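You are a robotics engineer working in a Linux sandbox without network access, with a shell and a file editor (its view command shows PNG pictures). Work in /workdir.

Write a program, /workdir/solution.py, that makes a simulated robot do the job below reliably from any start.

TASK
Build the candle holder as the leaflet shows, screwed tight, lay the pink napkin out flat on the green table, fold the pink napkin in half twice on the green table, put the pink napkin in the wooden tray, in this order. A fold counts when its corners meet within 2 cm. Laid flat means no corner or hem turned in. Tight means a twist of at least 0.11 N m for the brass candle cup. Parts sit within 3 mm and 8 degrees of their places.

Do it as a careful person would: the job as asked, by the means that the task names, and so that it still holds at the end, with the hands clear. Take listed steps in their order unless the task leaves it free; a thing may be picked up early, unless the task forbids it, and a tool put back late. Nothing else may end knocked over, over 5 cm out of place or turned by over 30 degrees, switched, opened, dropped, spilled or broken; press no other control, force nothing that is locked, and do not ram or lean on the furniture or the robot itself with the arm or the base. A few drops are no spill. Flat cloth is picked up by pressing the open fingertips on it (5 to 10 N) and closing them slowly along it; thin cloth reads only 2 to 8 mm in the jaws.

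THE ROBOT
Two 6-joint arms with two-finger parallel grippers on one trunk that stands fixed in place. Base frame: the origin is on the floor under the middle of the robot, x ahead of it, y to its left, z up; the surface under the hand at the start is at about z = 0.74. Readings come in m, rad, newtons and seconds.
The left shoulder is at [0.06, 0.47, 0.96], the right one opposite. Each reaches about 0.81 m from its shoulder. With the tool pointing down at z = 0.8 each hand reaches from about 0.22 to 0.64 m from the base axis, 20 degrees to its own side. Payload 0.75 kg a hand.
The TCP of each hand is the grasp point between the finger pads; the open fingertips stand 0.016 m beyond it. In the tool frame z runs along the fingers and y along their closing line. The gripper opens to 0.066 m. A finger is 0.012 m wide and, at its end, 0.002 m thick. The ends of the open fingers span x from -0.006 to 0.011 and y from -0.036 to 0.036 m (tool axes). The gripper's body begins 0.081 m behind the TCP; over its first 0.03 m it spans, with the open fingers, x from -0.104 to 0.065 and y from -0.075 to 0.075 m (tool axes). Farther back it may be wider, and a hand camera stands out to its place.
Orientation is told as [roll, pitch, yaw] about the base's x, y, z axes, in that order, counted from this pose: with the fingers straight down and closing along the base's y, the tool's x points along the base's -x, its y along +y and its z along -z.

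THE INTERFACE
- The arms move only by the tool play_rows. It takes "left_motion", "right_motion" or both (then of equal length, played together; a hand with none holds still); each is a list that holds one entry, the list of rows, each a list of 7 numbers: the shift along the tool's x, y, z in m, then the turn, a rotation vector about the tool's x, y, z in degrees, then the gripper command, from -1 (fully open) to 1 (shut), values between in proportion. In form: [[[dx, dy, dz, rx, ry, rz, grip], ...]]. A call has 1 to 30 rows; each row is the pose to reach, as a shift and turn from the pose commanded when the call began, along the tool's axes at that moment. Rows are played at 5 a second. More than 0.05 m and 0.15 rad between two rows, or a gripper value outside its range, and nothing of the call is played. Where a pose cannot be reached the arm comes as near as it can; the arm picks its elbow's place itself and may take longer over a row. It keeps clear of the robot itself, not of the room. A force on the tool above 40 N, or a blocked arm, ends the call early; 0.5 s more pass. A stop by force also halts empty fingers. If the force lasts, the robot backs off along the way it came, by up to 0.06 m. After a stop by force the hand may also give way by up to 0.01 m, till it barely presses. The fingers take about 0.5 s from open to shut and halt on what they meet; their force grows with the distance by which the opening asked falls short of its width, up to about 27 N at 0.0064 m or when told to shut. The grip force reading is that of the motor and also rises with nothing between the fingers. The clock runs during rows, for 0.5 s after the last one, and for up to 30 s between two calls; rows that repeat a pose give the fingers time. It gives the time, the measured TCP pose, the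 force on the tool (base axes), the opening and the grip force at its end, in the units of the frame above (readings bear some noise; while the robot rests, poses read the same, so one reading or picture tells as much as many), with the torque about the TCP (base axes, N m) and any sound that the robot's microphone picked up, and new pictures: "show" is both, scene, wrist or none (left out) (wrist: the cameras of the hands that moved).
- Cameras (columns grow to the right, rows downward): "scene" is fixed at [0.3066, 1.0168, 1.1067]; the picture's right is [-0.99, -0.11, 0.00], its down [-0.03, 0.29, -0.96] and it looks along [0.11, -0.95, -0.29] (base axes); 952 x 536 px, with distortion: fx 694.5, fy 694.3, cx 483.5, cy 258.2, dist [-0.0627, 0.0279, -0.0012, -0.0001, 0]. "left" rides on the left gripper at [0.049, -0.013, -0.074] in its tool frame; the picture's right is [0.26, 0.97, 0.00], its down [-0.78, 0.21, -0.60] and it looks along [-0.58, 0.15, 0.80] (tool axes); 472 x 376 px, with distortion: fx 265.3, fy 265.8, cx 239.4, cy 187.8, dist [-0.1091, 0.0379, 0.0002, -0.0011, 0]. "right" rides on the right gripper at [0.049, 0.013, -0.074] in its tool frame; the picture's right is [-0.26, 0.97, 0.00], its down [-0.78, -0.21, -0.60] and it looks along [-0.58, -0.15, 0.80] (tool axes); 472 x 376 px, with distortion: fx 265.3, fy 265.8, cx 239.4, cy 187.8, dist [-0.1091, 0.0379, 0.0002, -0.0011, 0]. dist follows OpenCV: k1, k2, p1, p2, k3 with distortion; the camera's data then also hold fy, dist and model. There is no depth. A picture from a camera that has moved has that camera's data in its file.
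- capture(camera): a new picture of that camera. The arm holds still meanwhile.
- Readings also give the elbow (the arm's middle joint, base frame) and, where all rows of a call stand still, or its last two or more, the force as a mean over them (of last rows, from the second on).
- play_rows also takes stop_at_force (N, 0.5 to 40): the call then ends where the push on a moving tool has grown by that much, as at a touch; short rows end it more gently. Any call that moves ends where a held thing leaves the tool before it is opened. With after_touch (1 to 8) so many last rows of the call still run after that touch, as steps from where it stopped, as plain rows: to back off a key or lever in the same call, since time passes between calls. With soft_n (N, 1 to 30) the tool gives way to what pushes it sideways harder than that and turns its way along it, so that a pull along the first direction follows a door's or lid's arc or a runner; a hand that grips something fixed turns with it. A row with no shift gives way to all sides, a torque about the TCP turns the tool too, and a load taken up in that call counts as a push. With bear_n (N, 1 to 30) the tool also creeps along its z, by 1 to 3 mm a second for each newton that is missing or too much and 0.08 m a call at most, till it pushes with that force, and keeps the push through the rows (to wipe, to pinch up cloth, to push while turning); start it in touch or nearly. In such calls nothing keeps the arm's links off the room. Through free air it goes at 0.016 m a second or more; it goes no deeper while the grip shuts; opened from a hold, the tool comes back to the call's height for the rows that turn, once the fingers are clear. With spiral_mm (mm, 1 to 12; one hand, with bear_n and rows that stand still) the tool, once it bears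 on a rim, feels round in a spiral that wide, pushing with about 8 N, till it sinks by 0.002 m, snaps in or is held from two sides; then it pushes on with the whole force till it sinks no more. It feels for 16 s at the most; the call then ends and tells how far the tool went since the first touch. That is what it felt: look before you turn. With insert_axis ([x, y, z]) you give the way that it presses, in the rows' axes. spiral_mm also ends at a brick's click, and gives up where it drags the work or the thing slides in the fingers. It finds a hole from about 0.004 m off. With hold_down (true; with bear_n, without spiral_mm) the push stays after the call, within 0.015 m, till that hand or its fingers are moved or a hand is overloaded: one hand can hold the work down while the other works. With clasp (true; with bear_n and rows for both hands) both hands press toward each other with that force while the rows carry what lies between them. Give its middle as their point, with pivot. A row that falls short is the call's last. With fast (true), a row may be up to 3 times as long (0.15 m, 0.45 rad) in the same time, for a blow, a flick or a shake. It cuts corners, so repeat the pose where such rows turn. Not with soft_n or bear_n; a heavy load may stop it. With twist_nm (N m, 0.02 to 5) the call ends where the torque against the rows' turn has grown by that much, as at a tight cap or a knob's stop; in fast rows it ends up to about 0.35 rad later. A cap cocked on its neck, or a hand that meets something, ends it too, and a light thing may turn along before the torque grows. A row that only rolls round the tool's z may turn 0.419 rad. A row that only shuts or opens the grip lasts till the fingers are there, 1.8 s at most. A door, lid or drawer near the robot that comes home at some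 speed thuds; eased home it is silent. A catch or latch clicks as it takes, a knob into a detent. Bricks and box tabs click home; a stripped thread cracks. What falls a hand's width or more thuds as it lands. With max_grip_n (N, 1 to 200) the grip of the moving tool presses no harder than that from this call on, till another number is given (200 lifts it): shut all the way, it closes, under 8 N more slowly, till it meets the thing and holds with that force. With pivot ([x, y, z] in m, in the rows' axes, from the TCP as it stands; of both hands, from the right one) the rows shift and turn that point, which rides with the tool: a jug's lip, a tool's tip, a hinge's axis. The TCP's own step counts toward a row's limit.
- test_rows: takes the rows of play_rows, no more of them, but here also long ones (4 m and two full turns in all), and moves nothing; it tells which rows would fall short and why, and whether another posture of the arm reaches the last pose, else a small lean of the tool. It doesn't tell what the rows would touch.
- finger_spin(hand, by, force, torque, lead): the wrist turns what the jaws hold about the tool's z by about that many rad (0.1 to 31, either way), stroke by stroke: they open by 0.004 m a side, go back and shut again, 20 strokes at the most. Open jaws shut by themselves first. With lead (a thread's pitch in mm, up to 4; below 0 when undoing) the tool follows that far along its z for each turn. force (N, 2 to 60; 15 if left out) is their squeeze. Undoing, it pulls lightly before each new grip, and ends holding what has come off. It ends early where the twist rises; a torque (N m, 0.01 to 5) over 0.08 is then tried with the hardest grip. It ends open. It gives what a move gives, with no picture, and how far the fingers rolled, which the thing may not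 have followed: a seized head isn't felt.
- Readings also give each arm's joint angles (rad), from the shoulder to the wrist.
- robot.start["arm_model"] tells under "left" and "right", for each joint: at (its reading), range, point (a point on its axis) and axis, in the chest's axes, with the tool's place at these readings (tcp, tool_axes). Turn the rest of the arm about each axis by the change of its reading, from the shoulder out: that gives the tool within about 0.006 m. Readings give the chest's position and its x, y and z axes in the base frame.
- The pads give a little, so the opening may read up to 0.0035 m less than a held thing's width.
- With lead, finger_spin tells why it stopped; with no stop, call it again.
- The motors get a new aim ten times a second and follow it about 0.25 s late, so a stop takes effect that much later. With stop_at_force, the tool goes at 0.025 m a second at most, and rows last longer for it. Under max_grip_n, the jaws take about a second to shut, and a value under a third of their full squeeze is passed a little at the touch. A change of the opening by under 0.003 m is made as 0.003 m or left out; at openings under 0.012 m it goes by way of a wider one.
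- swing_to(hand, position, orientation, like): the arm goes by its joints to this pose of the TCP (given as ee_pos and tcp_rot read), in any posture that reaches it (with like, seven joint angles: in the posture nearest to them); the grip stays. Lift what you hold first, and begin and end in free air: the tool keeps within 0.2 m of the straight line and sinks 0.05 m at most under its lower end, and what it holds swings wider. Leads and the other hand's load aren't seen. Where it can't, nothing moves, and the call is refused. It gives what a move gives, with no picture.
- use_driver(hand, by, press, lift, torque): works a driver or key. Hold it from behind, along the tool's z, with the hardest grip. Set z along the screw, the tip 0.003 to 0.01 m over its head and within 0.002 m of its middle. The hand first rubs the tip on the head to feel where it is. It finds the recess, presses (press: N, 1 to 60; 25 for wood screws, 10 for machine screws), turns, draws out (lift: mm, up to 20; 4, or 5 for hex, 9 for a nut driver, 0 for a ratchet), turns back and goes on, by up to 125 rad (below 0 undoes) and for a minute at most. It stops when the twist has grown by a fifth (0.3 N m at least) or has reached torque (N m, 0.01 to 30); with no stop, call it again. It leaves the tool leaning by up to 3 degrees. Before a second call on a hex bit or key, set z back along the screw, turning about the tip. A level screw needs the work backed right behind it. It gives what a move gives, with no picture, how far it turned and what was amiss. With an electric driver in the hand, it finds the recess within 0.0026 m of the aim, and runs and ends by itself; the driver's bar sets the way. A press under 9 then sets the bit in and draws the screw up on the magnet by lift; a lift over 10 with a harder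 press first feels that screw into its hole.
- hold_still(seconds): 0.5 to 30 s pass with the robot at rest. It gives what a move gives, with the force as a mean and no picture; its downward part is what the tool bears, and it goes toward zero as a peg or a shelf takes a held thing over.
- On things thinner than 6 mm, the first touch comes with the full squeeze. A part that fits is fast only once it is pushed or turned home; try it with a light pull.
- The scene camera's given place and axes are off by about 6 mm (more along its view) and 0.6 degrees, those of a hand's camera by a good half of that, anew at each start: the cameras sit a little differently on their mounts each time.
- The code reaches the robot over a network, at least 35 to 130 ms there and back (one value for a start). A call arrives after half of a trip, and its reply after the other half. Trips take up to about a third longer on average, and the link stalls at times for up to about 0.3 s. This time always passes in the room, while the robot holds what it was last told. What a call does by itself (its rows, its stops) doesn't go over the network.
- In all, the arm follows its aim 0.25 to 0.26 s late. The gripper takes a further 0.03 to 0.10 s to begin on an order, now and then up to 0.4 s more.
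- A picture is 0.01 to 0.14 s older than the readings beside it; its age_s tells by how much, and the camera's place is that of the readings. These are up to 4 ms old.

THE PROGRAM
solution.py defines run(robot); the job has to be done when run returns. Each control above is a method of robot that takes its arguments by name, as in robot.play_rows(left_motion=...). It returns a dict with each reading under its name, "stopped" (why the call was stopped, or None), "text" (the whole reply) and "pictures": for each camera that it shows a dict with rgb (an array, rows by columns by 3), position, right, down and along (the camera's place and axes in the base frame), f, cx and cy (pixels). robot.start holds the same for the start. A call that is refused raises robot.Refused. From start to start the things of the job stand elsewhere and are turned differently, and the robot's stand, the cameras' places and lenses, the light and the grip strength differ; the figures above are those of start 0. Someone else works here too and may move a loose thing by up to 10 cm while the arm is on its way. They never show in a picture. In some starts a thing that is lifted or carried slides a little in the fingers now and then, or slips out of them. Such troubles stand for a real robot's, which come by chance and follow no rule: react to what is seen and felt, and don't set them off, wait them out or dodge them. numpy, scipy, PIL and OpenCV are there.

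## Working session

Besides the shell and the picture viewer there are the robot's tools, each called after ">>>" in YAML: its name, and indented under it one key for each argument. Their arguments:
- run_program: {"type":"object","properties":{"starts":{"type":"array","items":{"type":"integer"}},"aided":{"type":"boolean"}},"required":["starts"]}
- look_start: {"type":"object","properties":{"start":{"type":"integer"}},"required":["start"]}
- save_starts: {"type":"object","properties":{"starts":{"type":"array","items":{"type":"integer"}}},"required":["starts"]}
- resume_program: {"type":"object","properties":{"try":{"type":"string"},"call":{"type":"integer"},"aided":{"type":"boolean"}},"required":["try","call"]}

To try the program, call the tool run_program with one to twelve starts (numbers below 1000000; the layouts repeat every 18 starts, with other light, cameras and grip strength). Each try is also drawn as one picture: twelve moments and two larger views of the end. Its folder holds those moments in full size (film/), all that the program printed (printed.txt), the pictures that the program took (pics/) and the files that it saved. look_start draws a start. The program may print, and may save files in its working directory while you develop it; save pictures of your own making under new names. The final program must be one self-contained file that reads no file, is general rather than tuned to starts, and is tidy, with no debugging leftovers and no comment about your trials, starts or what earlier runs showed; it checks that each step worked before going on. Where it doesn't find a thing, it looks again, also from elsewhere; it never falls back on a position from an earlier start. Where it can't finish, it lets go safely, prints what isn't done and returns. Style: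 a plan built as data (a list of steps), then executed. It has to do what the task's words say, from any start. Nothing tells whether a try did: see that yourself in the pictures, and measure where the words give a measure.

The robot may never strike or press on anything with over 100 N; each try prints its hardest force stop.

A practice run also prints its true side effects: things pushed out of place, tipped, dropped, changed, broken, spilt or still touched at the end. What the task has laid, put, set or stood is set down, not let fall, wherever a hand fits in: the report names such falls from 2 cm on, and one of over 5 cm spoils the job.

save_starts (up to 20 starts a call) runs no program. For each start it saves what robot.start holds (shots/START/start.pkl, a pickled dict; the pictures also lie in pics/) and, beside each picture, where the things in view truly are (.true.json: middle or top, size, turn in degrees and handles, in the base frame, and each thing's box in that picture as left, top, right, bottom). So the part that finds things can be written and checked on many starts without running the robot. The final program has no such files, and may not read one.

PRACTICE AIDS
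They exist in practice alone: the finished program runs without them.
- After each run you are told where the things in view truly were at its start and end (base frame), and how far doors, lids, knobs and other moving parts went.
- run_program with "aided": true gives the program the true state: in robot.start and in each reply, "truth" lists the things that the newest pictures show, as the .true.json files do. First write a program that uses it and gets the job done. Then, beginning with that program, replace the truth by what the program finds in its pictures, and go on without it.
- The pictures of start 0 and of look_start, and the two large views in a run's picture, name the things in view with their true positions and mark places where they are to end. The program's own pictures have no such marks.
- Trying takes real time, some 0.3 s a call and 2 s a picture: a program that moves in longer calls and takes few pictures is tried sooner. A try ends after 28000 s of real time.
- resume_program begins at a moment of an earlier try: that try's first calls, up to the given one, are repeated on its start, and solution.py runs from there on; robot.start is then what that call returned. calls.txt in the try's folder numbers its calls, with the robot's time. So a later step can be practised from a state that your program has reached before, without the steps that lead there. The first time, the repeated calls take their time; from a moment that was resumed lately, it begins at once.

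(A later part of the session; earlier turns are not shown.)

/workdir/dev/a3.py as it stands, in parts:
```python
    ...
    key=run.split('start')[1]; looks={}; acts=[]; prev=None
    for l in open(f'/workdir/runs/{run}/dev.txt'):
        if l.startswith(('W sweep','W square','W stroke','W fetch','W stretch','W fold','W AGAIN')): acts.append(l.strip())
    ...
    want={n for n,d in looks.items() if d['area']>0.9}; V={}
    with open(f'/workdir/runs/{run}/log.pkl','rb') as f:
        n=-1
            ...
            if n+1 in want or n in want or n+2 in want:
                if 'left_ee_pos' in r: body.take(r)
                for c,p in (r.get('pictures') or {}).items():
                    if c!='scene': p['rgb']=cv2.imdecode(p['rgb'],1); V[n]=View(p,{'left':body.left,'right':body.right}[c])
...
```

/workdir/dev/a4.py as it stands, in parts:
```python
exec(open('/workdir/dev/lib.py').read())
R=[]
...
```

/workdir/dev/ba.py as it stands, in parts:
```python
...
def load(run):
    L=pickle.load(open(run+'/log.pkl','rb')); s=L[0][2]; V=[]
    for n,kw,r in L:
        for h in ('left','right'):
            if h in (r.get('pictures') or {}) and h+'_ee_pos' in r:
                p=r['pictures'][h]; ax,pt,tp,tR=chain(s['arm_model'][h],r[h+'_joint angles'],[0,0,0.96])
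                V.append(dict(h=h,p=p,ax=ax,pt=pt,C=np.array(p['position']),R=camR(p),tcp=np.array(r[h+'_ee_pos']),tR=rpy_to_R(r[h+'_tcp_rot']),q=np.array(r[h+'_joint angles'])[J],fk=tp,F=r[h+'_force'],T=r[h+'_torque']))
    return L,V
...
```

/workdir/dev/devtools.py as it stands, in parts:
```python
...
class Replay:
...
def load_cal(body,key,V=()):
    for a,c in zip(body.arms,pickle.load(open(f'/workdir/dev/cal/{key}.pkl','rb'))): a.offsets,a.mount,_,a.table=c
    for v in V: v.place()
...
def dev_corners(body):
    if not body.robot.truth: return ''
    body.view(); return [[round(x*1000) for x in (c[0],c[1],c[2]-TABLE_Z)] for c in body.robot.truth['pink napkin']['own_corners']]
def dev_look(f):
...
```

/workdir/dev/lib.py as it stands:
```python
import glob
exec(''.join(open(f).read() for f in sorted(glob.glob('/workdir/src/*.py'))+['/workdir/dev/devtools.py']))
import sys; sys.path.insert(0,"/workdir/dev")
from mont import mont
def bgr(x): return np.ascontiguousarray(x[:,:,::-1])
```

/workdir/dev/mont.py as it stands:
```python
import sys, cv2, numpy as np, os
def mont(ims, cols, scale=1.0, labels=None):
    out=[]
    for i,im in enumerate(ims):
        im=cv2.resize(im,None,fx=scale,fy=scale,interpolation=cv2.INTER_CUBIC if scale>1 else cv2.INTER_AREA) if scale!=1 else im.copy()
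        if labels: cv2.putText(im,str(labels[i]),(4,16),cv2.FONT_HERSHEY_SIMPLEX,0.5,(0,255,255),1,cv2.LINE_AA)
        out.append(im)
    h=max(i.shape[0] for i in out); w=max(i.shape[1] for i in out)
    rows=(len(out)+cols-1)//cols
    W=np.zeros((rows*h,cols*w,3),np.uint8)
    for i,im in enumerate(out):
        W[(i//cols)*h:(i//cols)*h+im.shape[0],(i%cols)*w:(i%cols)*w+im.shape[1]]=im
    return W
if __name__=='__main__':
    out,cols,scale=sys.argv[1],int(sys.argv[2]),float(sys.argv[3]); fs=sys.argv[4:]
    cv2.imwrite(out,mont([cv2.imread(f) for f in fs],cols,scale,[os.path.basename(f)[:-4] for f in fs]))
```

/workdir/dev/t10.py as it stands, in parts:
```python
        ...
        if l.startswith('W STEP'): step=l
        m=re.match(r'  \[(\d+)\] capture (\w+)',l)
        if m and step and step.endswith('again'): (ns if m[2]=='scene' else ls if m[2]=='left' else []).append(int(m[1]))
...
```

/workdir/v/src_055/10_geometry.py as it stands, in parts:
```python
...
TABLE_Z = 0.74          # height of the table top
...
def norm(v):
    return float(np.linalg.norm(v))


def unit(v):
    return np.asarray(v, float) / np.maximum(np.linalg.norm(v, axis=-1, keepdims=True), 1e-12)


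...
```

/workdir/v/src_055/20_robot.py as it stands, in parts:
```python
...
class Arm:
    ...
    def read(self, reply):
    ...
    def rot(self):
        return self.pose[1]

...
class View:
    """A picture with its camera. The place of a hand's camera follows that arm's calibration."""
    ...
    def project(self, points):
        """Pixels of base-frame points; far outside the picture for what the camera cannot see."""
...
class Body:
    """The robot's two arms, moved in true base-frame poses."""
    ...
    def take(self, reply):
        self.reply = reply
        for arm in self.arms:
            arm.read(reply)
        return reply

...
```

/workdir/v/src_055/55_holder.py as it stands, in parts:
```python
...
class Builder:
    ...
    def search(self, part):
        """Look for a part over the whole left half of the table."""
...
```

View /workdir/v/a.png

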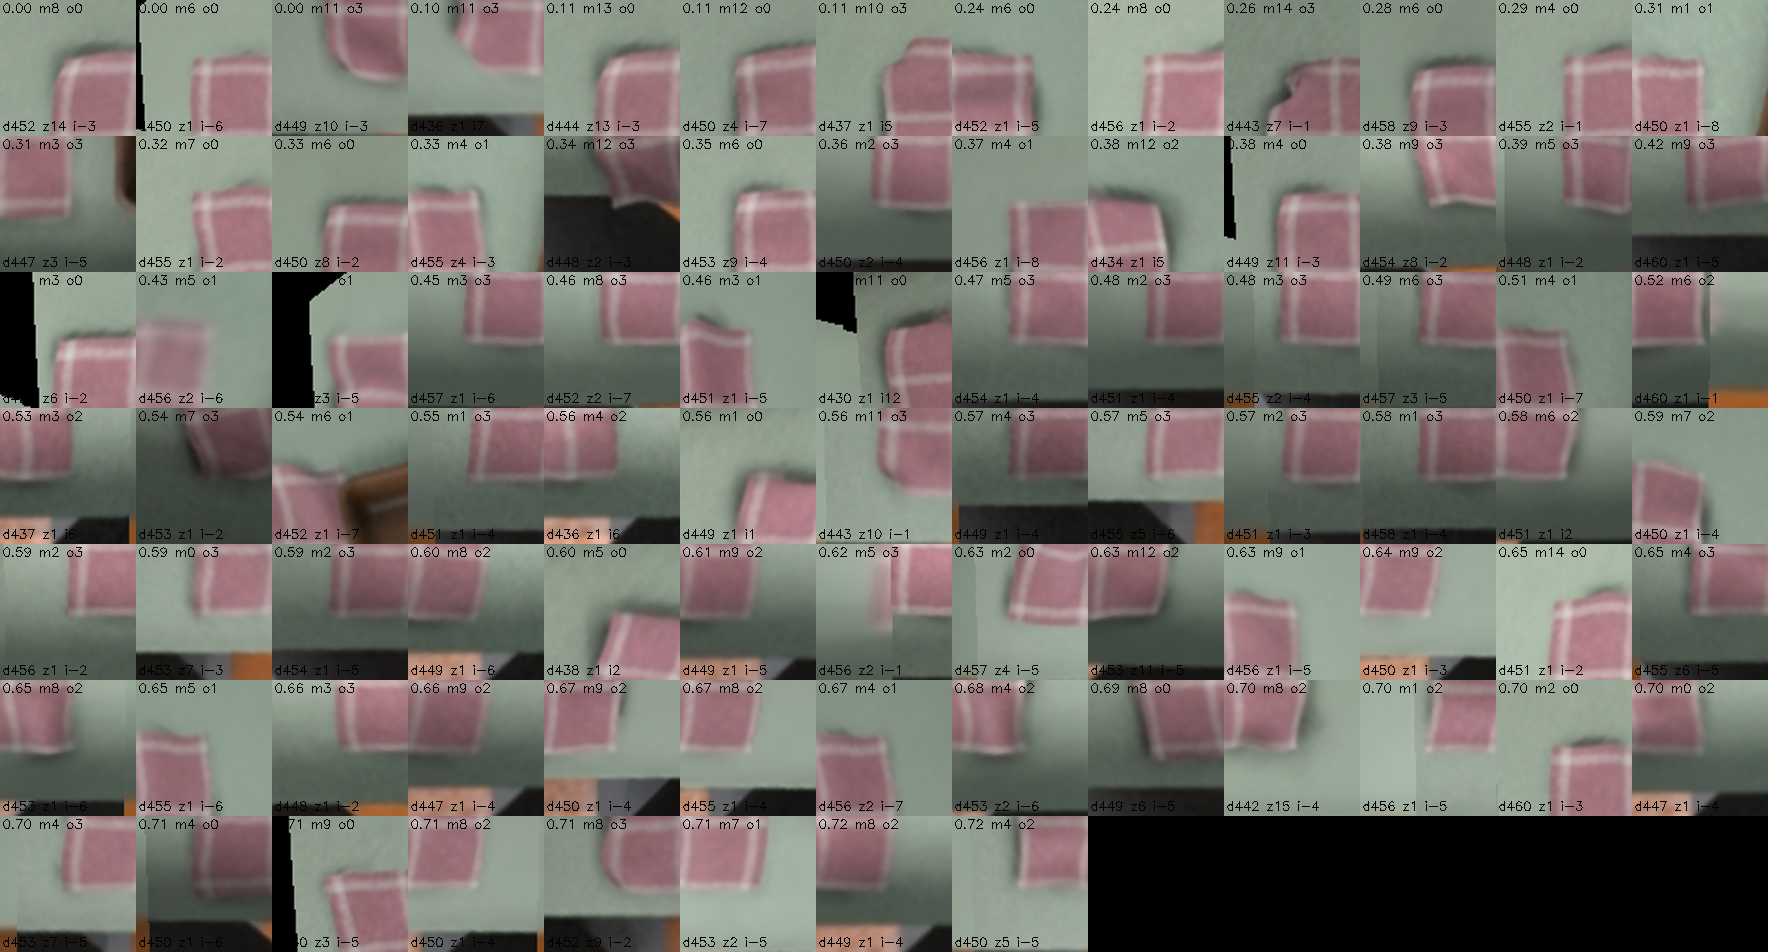

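```bash
cd /workdir; cat > dev/a5.py <<'E'
import pickle,glob,numpy as np
from collections import defaultdict
def md(c): return 1000*min(np.linalg.norm(c[0,:2]-c[2,:2]),np.linalg.norm(c[1,:2]-c[3,:2]))
def dd(c): return [round(1000*np.linalg.norm(c[k,:2]-c[k+2,:2])) for k in (0,1)]
T=defaultdict(list); F=[]
for f in sorted(glob.glob('/workdir/v/open/*.pkl')):
    L=pickle.load(open(f,'rb'))
    for n,d in L.items():
        if d.get('flat'): F.append(round(md(d['true'])))
        if d['prev'] and d['acts']:
            p=L[d['prev']]; a=[x.split()[1] for x in d['acts']]
            if 'AGAIN' in a or 'fold' in a: continue
            if p['area']>0.9: T[a[0]].append((round(md(p['true'])),round(md(d['true'])),f[-16:-4].split('/')[-1]+':'+str(n)))
            elif a[0]=='sweep': T['sweep0'].append((round(md(p['true'])),round(md(d['true'])),''))
print('accepted',np.histogram(F,[400,430,435,440,443,446,449,452,470]))
for a,v in T.items():
    print(a,len(v))
    for lo,hi in ((0,380),(380,410),(410,425),(425,436),(436,446),(446,470)):
        x=[b for p,b,_ in v if lo<=p<hi]
        if x: print('  from',lo,hi,'n',len(x),'-> good',sum(b>=446 for b in x),sorted(x) if len(x)<45 else np.percentile(x,[10,30,50,70,90]))
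E
python3 dev/a5.py
```

```text
accepted (array([ 0,  2,  5,  1,  6,  6, 33, 51]), array([400, 430, 435, 440, 443, 446, 449, 452, 470]))
sweep0 326
  from 0 380 n 296 -> good 53 [162.  300.  375.5 428.  449. ]
  from 380 410 n 23 -> good 3 [337, 340, 362, 383, 394, 395, 396, 398, 399, 403, 403, 410, 411, 415, 416, 424, 427, 427, 443, 443, 453, 455, 455]
  from 410 425 n 5 -> good 3 [412, 444, 454, 455, 455]
  from 425 436 n 2 -> good 1 [389, 451]
square 115
  from 0 380 n 7 -> good 0 [251, 356, 374, 379, 381, 382, 392]
  from 380 410 n 17 -> good 0 [381, 386, 391, 398, 400, 402, 405, 407, 407, 410, 410, 411, 413, 414, 414, 418, 431]
  from 410 425 n 20 -> good 0 [294, 406, 408, 411, 412, 413, 415, 415, 416, 416, 423, 423, 424, 424, 427, 434, 434, 438, 440, 442]
  from 425 436 n 18 -> good 4 [326, 428, 430, 433, 434, 435, 435, 436, 437, 437, 437, 443, 444, 445, 447, 451, 454, 454]
  from 436 446 n 32 -> good 20 [436, 438, 438, 439, 441, 441, 443, 443, 443, 443, 443, 445, 446, 446, 446, 447, 447, 450, 451, 452, 452, 453, 453, 453, 453, 453, 453, 454, 454, 454, 455, 455]
  from 446 470 n 21 -> good 21 [448, 450, 450, 450, 450, 451, 452, 452, 452, 452, 453, 453, 454, 454, 454, 455, 455, 455, 455, 455, 455]
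sweep 75
  from 0 380 n 8 -> good 0 [326, 346, 366, 375, 386, 405, 410, 437]
  from 380 410 n 38 -> good 4 [241, 304, 342, 348, 358, 359, 364, 367, 368, 374, 382, 385, 386, 387, 391, 396, 397, 398, 400, 401, 401, 401, 401, 404, 404, 405, 406, 412, 418, 425, 438, 440, 443, 445, 447, 450, 452, 454]
  from 410 425 n 11 -> good 3 [374, 409, 414, 415, 422, 430, 432, 433, 450, 451, 453]
  from 425 436 n 10 -> good 3 [405, 417, 420, 432, 433, 436, 445, 450, 452, 453]
  from 436 446 n 3 -> good 3 [449, 454, 456]
  from 446 470 n 5 -> good 2 [397, 444, 444, 454, 457]
stroke 22
  from 0 380 n 1 -> good 0 [384]
  from 380 410 n 11 -> good 0 [379, 386, 391, 394, 396, 400, 404, 406, 409, 409, 419]
  from 410 425 n 3 -> good 0 [402, 413, 421]
  from 425 436 n 1 -> good 0 [444]
  from 436 446 n 2 -> good 1 [439, 454]
  from 446 470 n 4 -> good 3 [442, 446, 449, 451]
```

```bash
cd /workdir; cat > dev/a6.py <<'E'
"""right camera at the crease pinch, with where the fingers came down"""
exec(open('/workdir/dev/lib.py').read())
import re
ims=[]
for s in sys.argv[1:]:
    s,_,k=s.partition(':'); run='055_start'+s; T=open(f'/workdir/runs/{run}/dev.txt').read().split('\n')
    i=[i for i,l in enumerate(T) if l.startswith('W line right') and any('again' in x for x in [x for x in T[:i] if x.startswith('W STEP')][-1:])][int(k or 0)]
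    n=int(re.search(r'\[(\d+)\]',T[i-1]).group(1)); j=max(j for j in range(i,i+14) if T[j].startswith('W e')); m=int(re.search(r'\[(\d+)\]',T[j-1]).group(1))
    with open(f'/workdir/runs/{run}/log.pkl','rb') as f:
        for c in range(m+1):
            name,kw,r=pickle.load(f)
            if c==0: body=Body(Replay(r)); load_cal(body,s)
            if c>=n-3 and 'left_ee_pos' in r: body.take(r)
            if c==n: p=r['pictures']['right']; p['rgb']=cv2.imdecode(p['rgb'],1); v=View(p,body.right); tr=[t for t in r['truth'] if t['name']=='pink napkin'][0]
    im=bgr(v.rgb).copy(); a=body.right
    for y in (-0.025,0.025):
        P=v.project([a.tip+a.rot@[x,y,0] for x in (-0.006,0.011)]).round().astype(int); cv2.line(im,tuple(P[0]),tuple(P[1]),(0,255,255),2)
    ray=unit(a.tip-v.pos); cv2.putText(im,f"{s} {T[i][12:]} ray {ray.round(2)} top {tr['top_z']}",(3,368),0,0.4,(0,255,255),1); ims.append(im); print(s,a.rot[:,0].round(2),a.rot[:,2].round(2),(a.tip-[0,0,TABLE_Z]).round(4))
cv2.imwrite('/workdir/v/a.png',np.vstack([np.hstack(ims[k:k+4]) for k in range(0,len(ims),4)]))
E
python3 dev/a6.py 24 24:7 30 20:1 18 32 31 26:1 20 21 25 23
```

```text
24 [-0.84 -0.25 -0.48] [ 0.46  0.14 -0.88] [0.3596 0.0419 0.0047]
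24 [0.95 0.25 0.2 ] [ 0.19  0.05 -0.98] [0.377  0.0574 0.002 ]
30 [-0.86 -0.16 -0.49] [ 0.48  0.09 -0.87] [0.3712 0.0732 0.0047]
20 [-0.81 -0.14 -0.57] [ 0.56  0.09 -0.82] [0.3696 0.057  0.0067]
18 [0.94 0.18 0.3 ] [ 0.29  0.05 -0.95] [ 0.3767  0.0695 -0.0024]
32 [-0.81 -0.16 -0.57] [ 0.56  0.11 -0.82] [0.3824 0.0669 0.0052]
31 [-0.86 -0.16 -0.49] [ 0.48  0.09 -0.87] [0.3778 0.0778 0.007 ]
26 [0.94 0.17 0.3 ] [ 0.3   0.05 -0.95] [0.3757 0.0594 0.0016]
20 [0.94 0.19 0.29] [ 0.29  0.06 -0.96] [0.3753 0.0515 0.0035]
21 [-0.75 -0.13 -0.65] [ 0.64  0.11 -0.76] [0.3862 0.0658 0.0064]
25 [-0.75 -0.14 -0.65] [ 0.63  0.12 -0.76] [0.3826 0.0665 0.0067]
23 [0.94 0.15 0.29] [ 0.29  0.05 -0.96] [0.3716 0.0656 0.0009]
```

View /workdir/v/a.png

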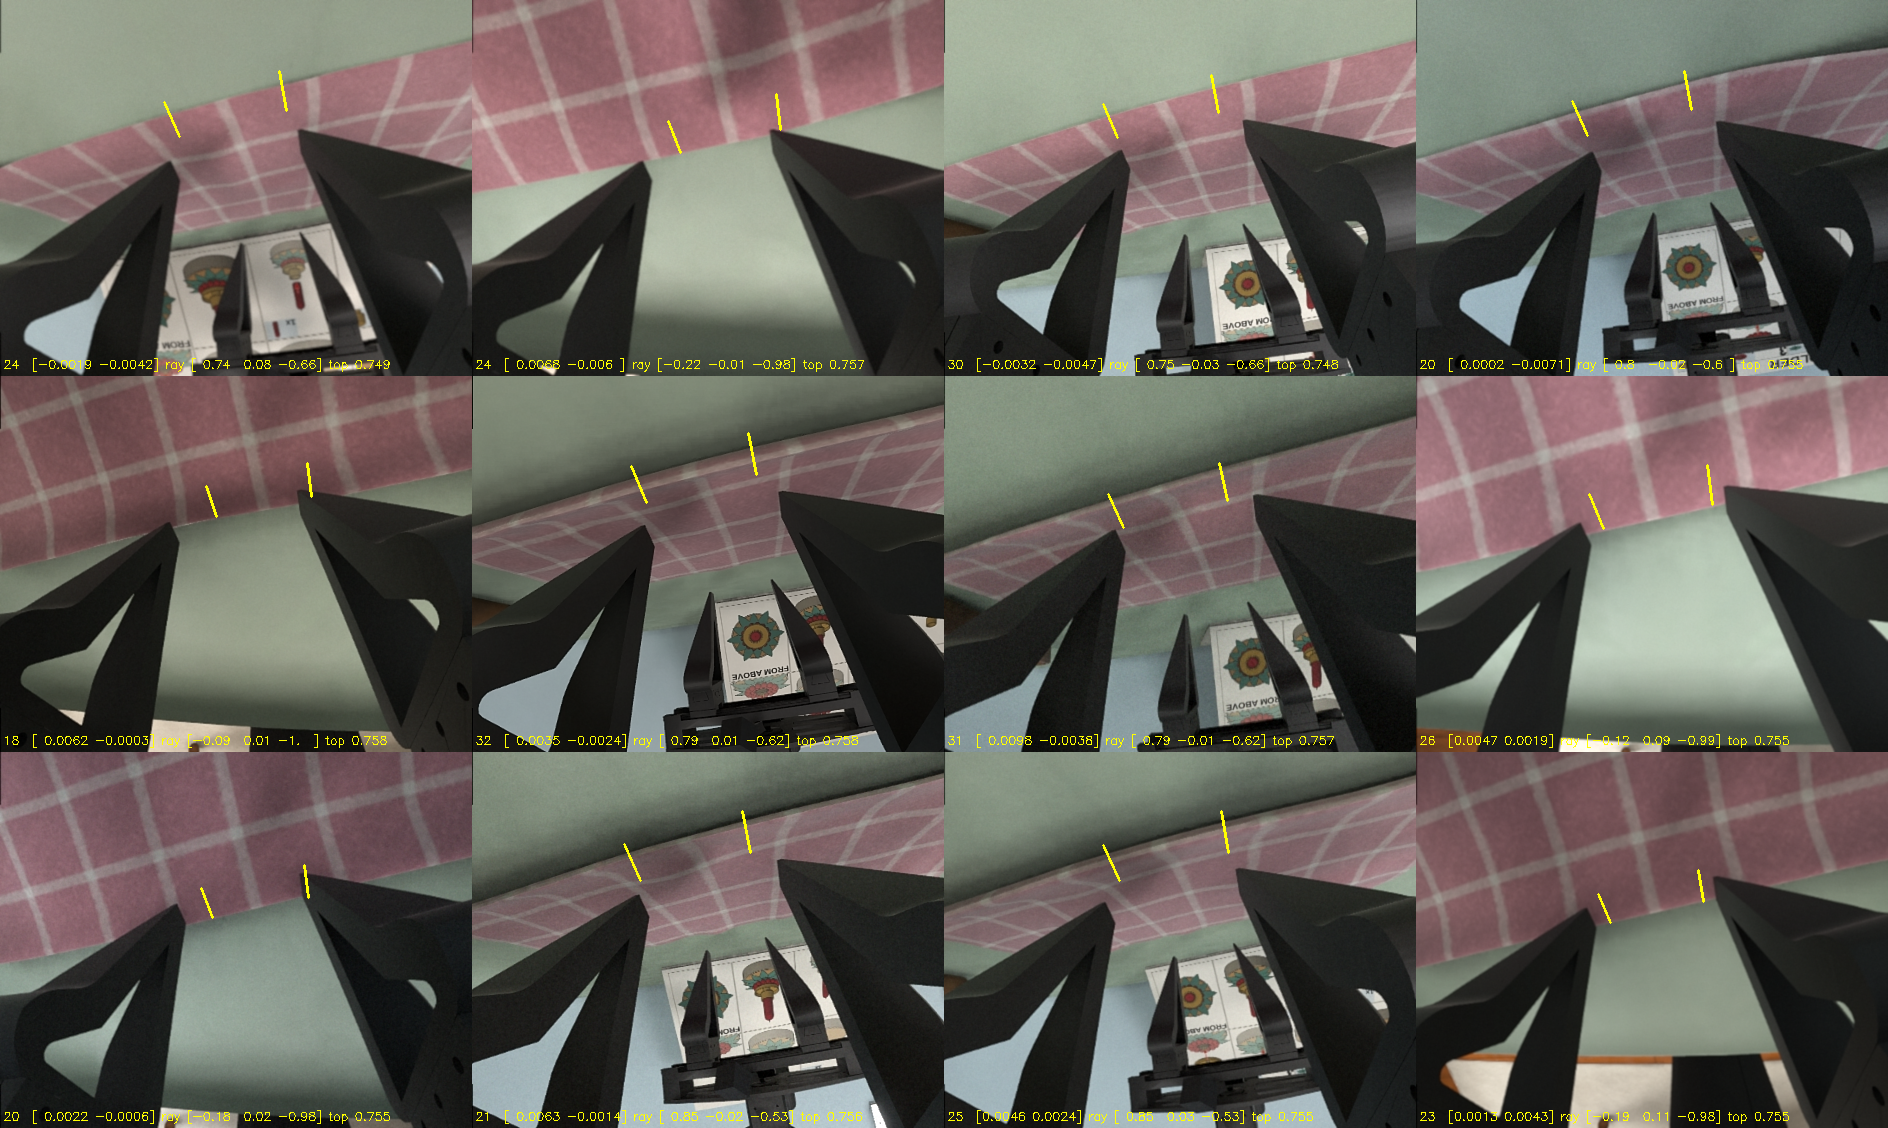

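```bash
cd /workdir; cat > dev/a7.py <<'E'
"""left hand at the hem pinch"""
exec(open('/workdir/dev/lib.py').read())
import re
ims=[]
for s in sys.argv[1:]:
    s,_,k=s.partition(':'); run=s.replace('_','_start'); key=s.split('_')[1]; T=open(f'/workdir/runs/{run}/dev.txt').read().split('\n')
    i=[i for i,l in enumerate(T) if l.startswith('W line left') and any('again' in x for x in [x for x in T[:i] if x.startswith('W STEP')][-1:])][int(k or 0)]
    n=int(re.search(r'\[(\d+)\]',T[i-1]).group(1)); j=max(j for j in range(i,i+16) if T[j].startswith('W e')); m=int(re.search(r'\[(\d+)\]',T[j-1]).group(1))
    with open(f'/workdir/runs/{run}/log.pkl','rb') as f:
        for c in range(m+1):
            name,kw,r=pickle.load(f)
            if c==0: body=Body(Replay(r)); load_cal(body,key)
            if c>=n-3 and 'left_ee_pos' in r: body.take(r)
            if c==n: p=r['pictures']['left']; p['rgb']=cv2.imdecode(p['rgb'],1); v=View(p,body.left); tr=[t for t in r['truth'] if t['name']=='pink napkin'][0]
    im=bgr(v.rgb).copy(); a=body.left
    for y in (-0.025,0.025):
        P=v.project([a.tip+a.rot@[x,y,0] for x in (-0.002,0.008)]).round().astype(int); cv2.line(im,tuple(P[0]),tuple(P[1]),(0,255,255),2)
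    cv2.putText(im,f"{s} Lx {a.rot[:,0].round(2)} Rx {body.right.rot[:,0].round(1)}",(3,368),0,0.4,(0,255,255),1); ims.append(cv2.resize(im,None,fx=0.8,fy=0.8))
cv2.imwrite('/workdir/v/a.png',np.vstack([np.hstack(ims[k:k+5]) for k in range(0,len(ims),5)]))
E
python3 dev/a7.py 055_20 055_23 055_26 055_21 054_40 055_18 055_25 055_26:1 055_27 055_31 055_32 054_22 054_47 054_130 054_76
```

```text
(no output)
```

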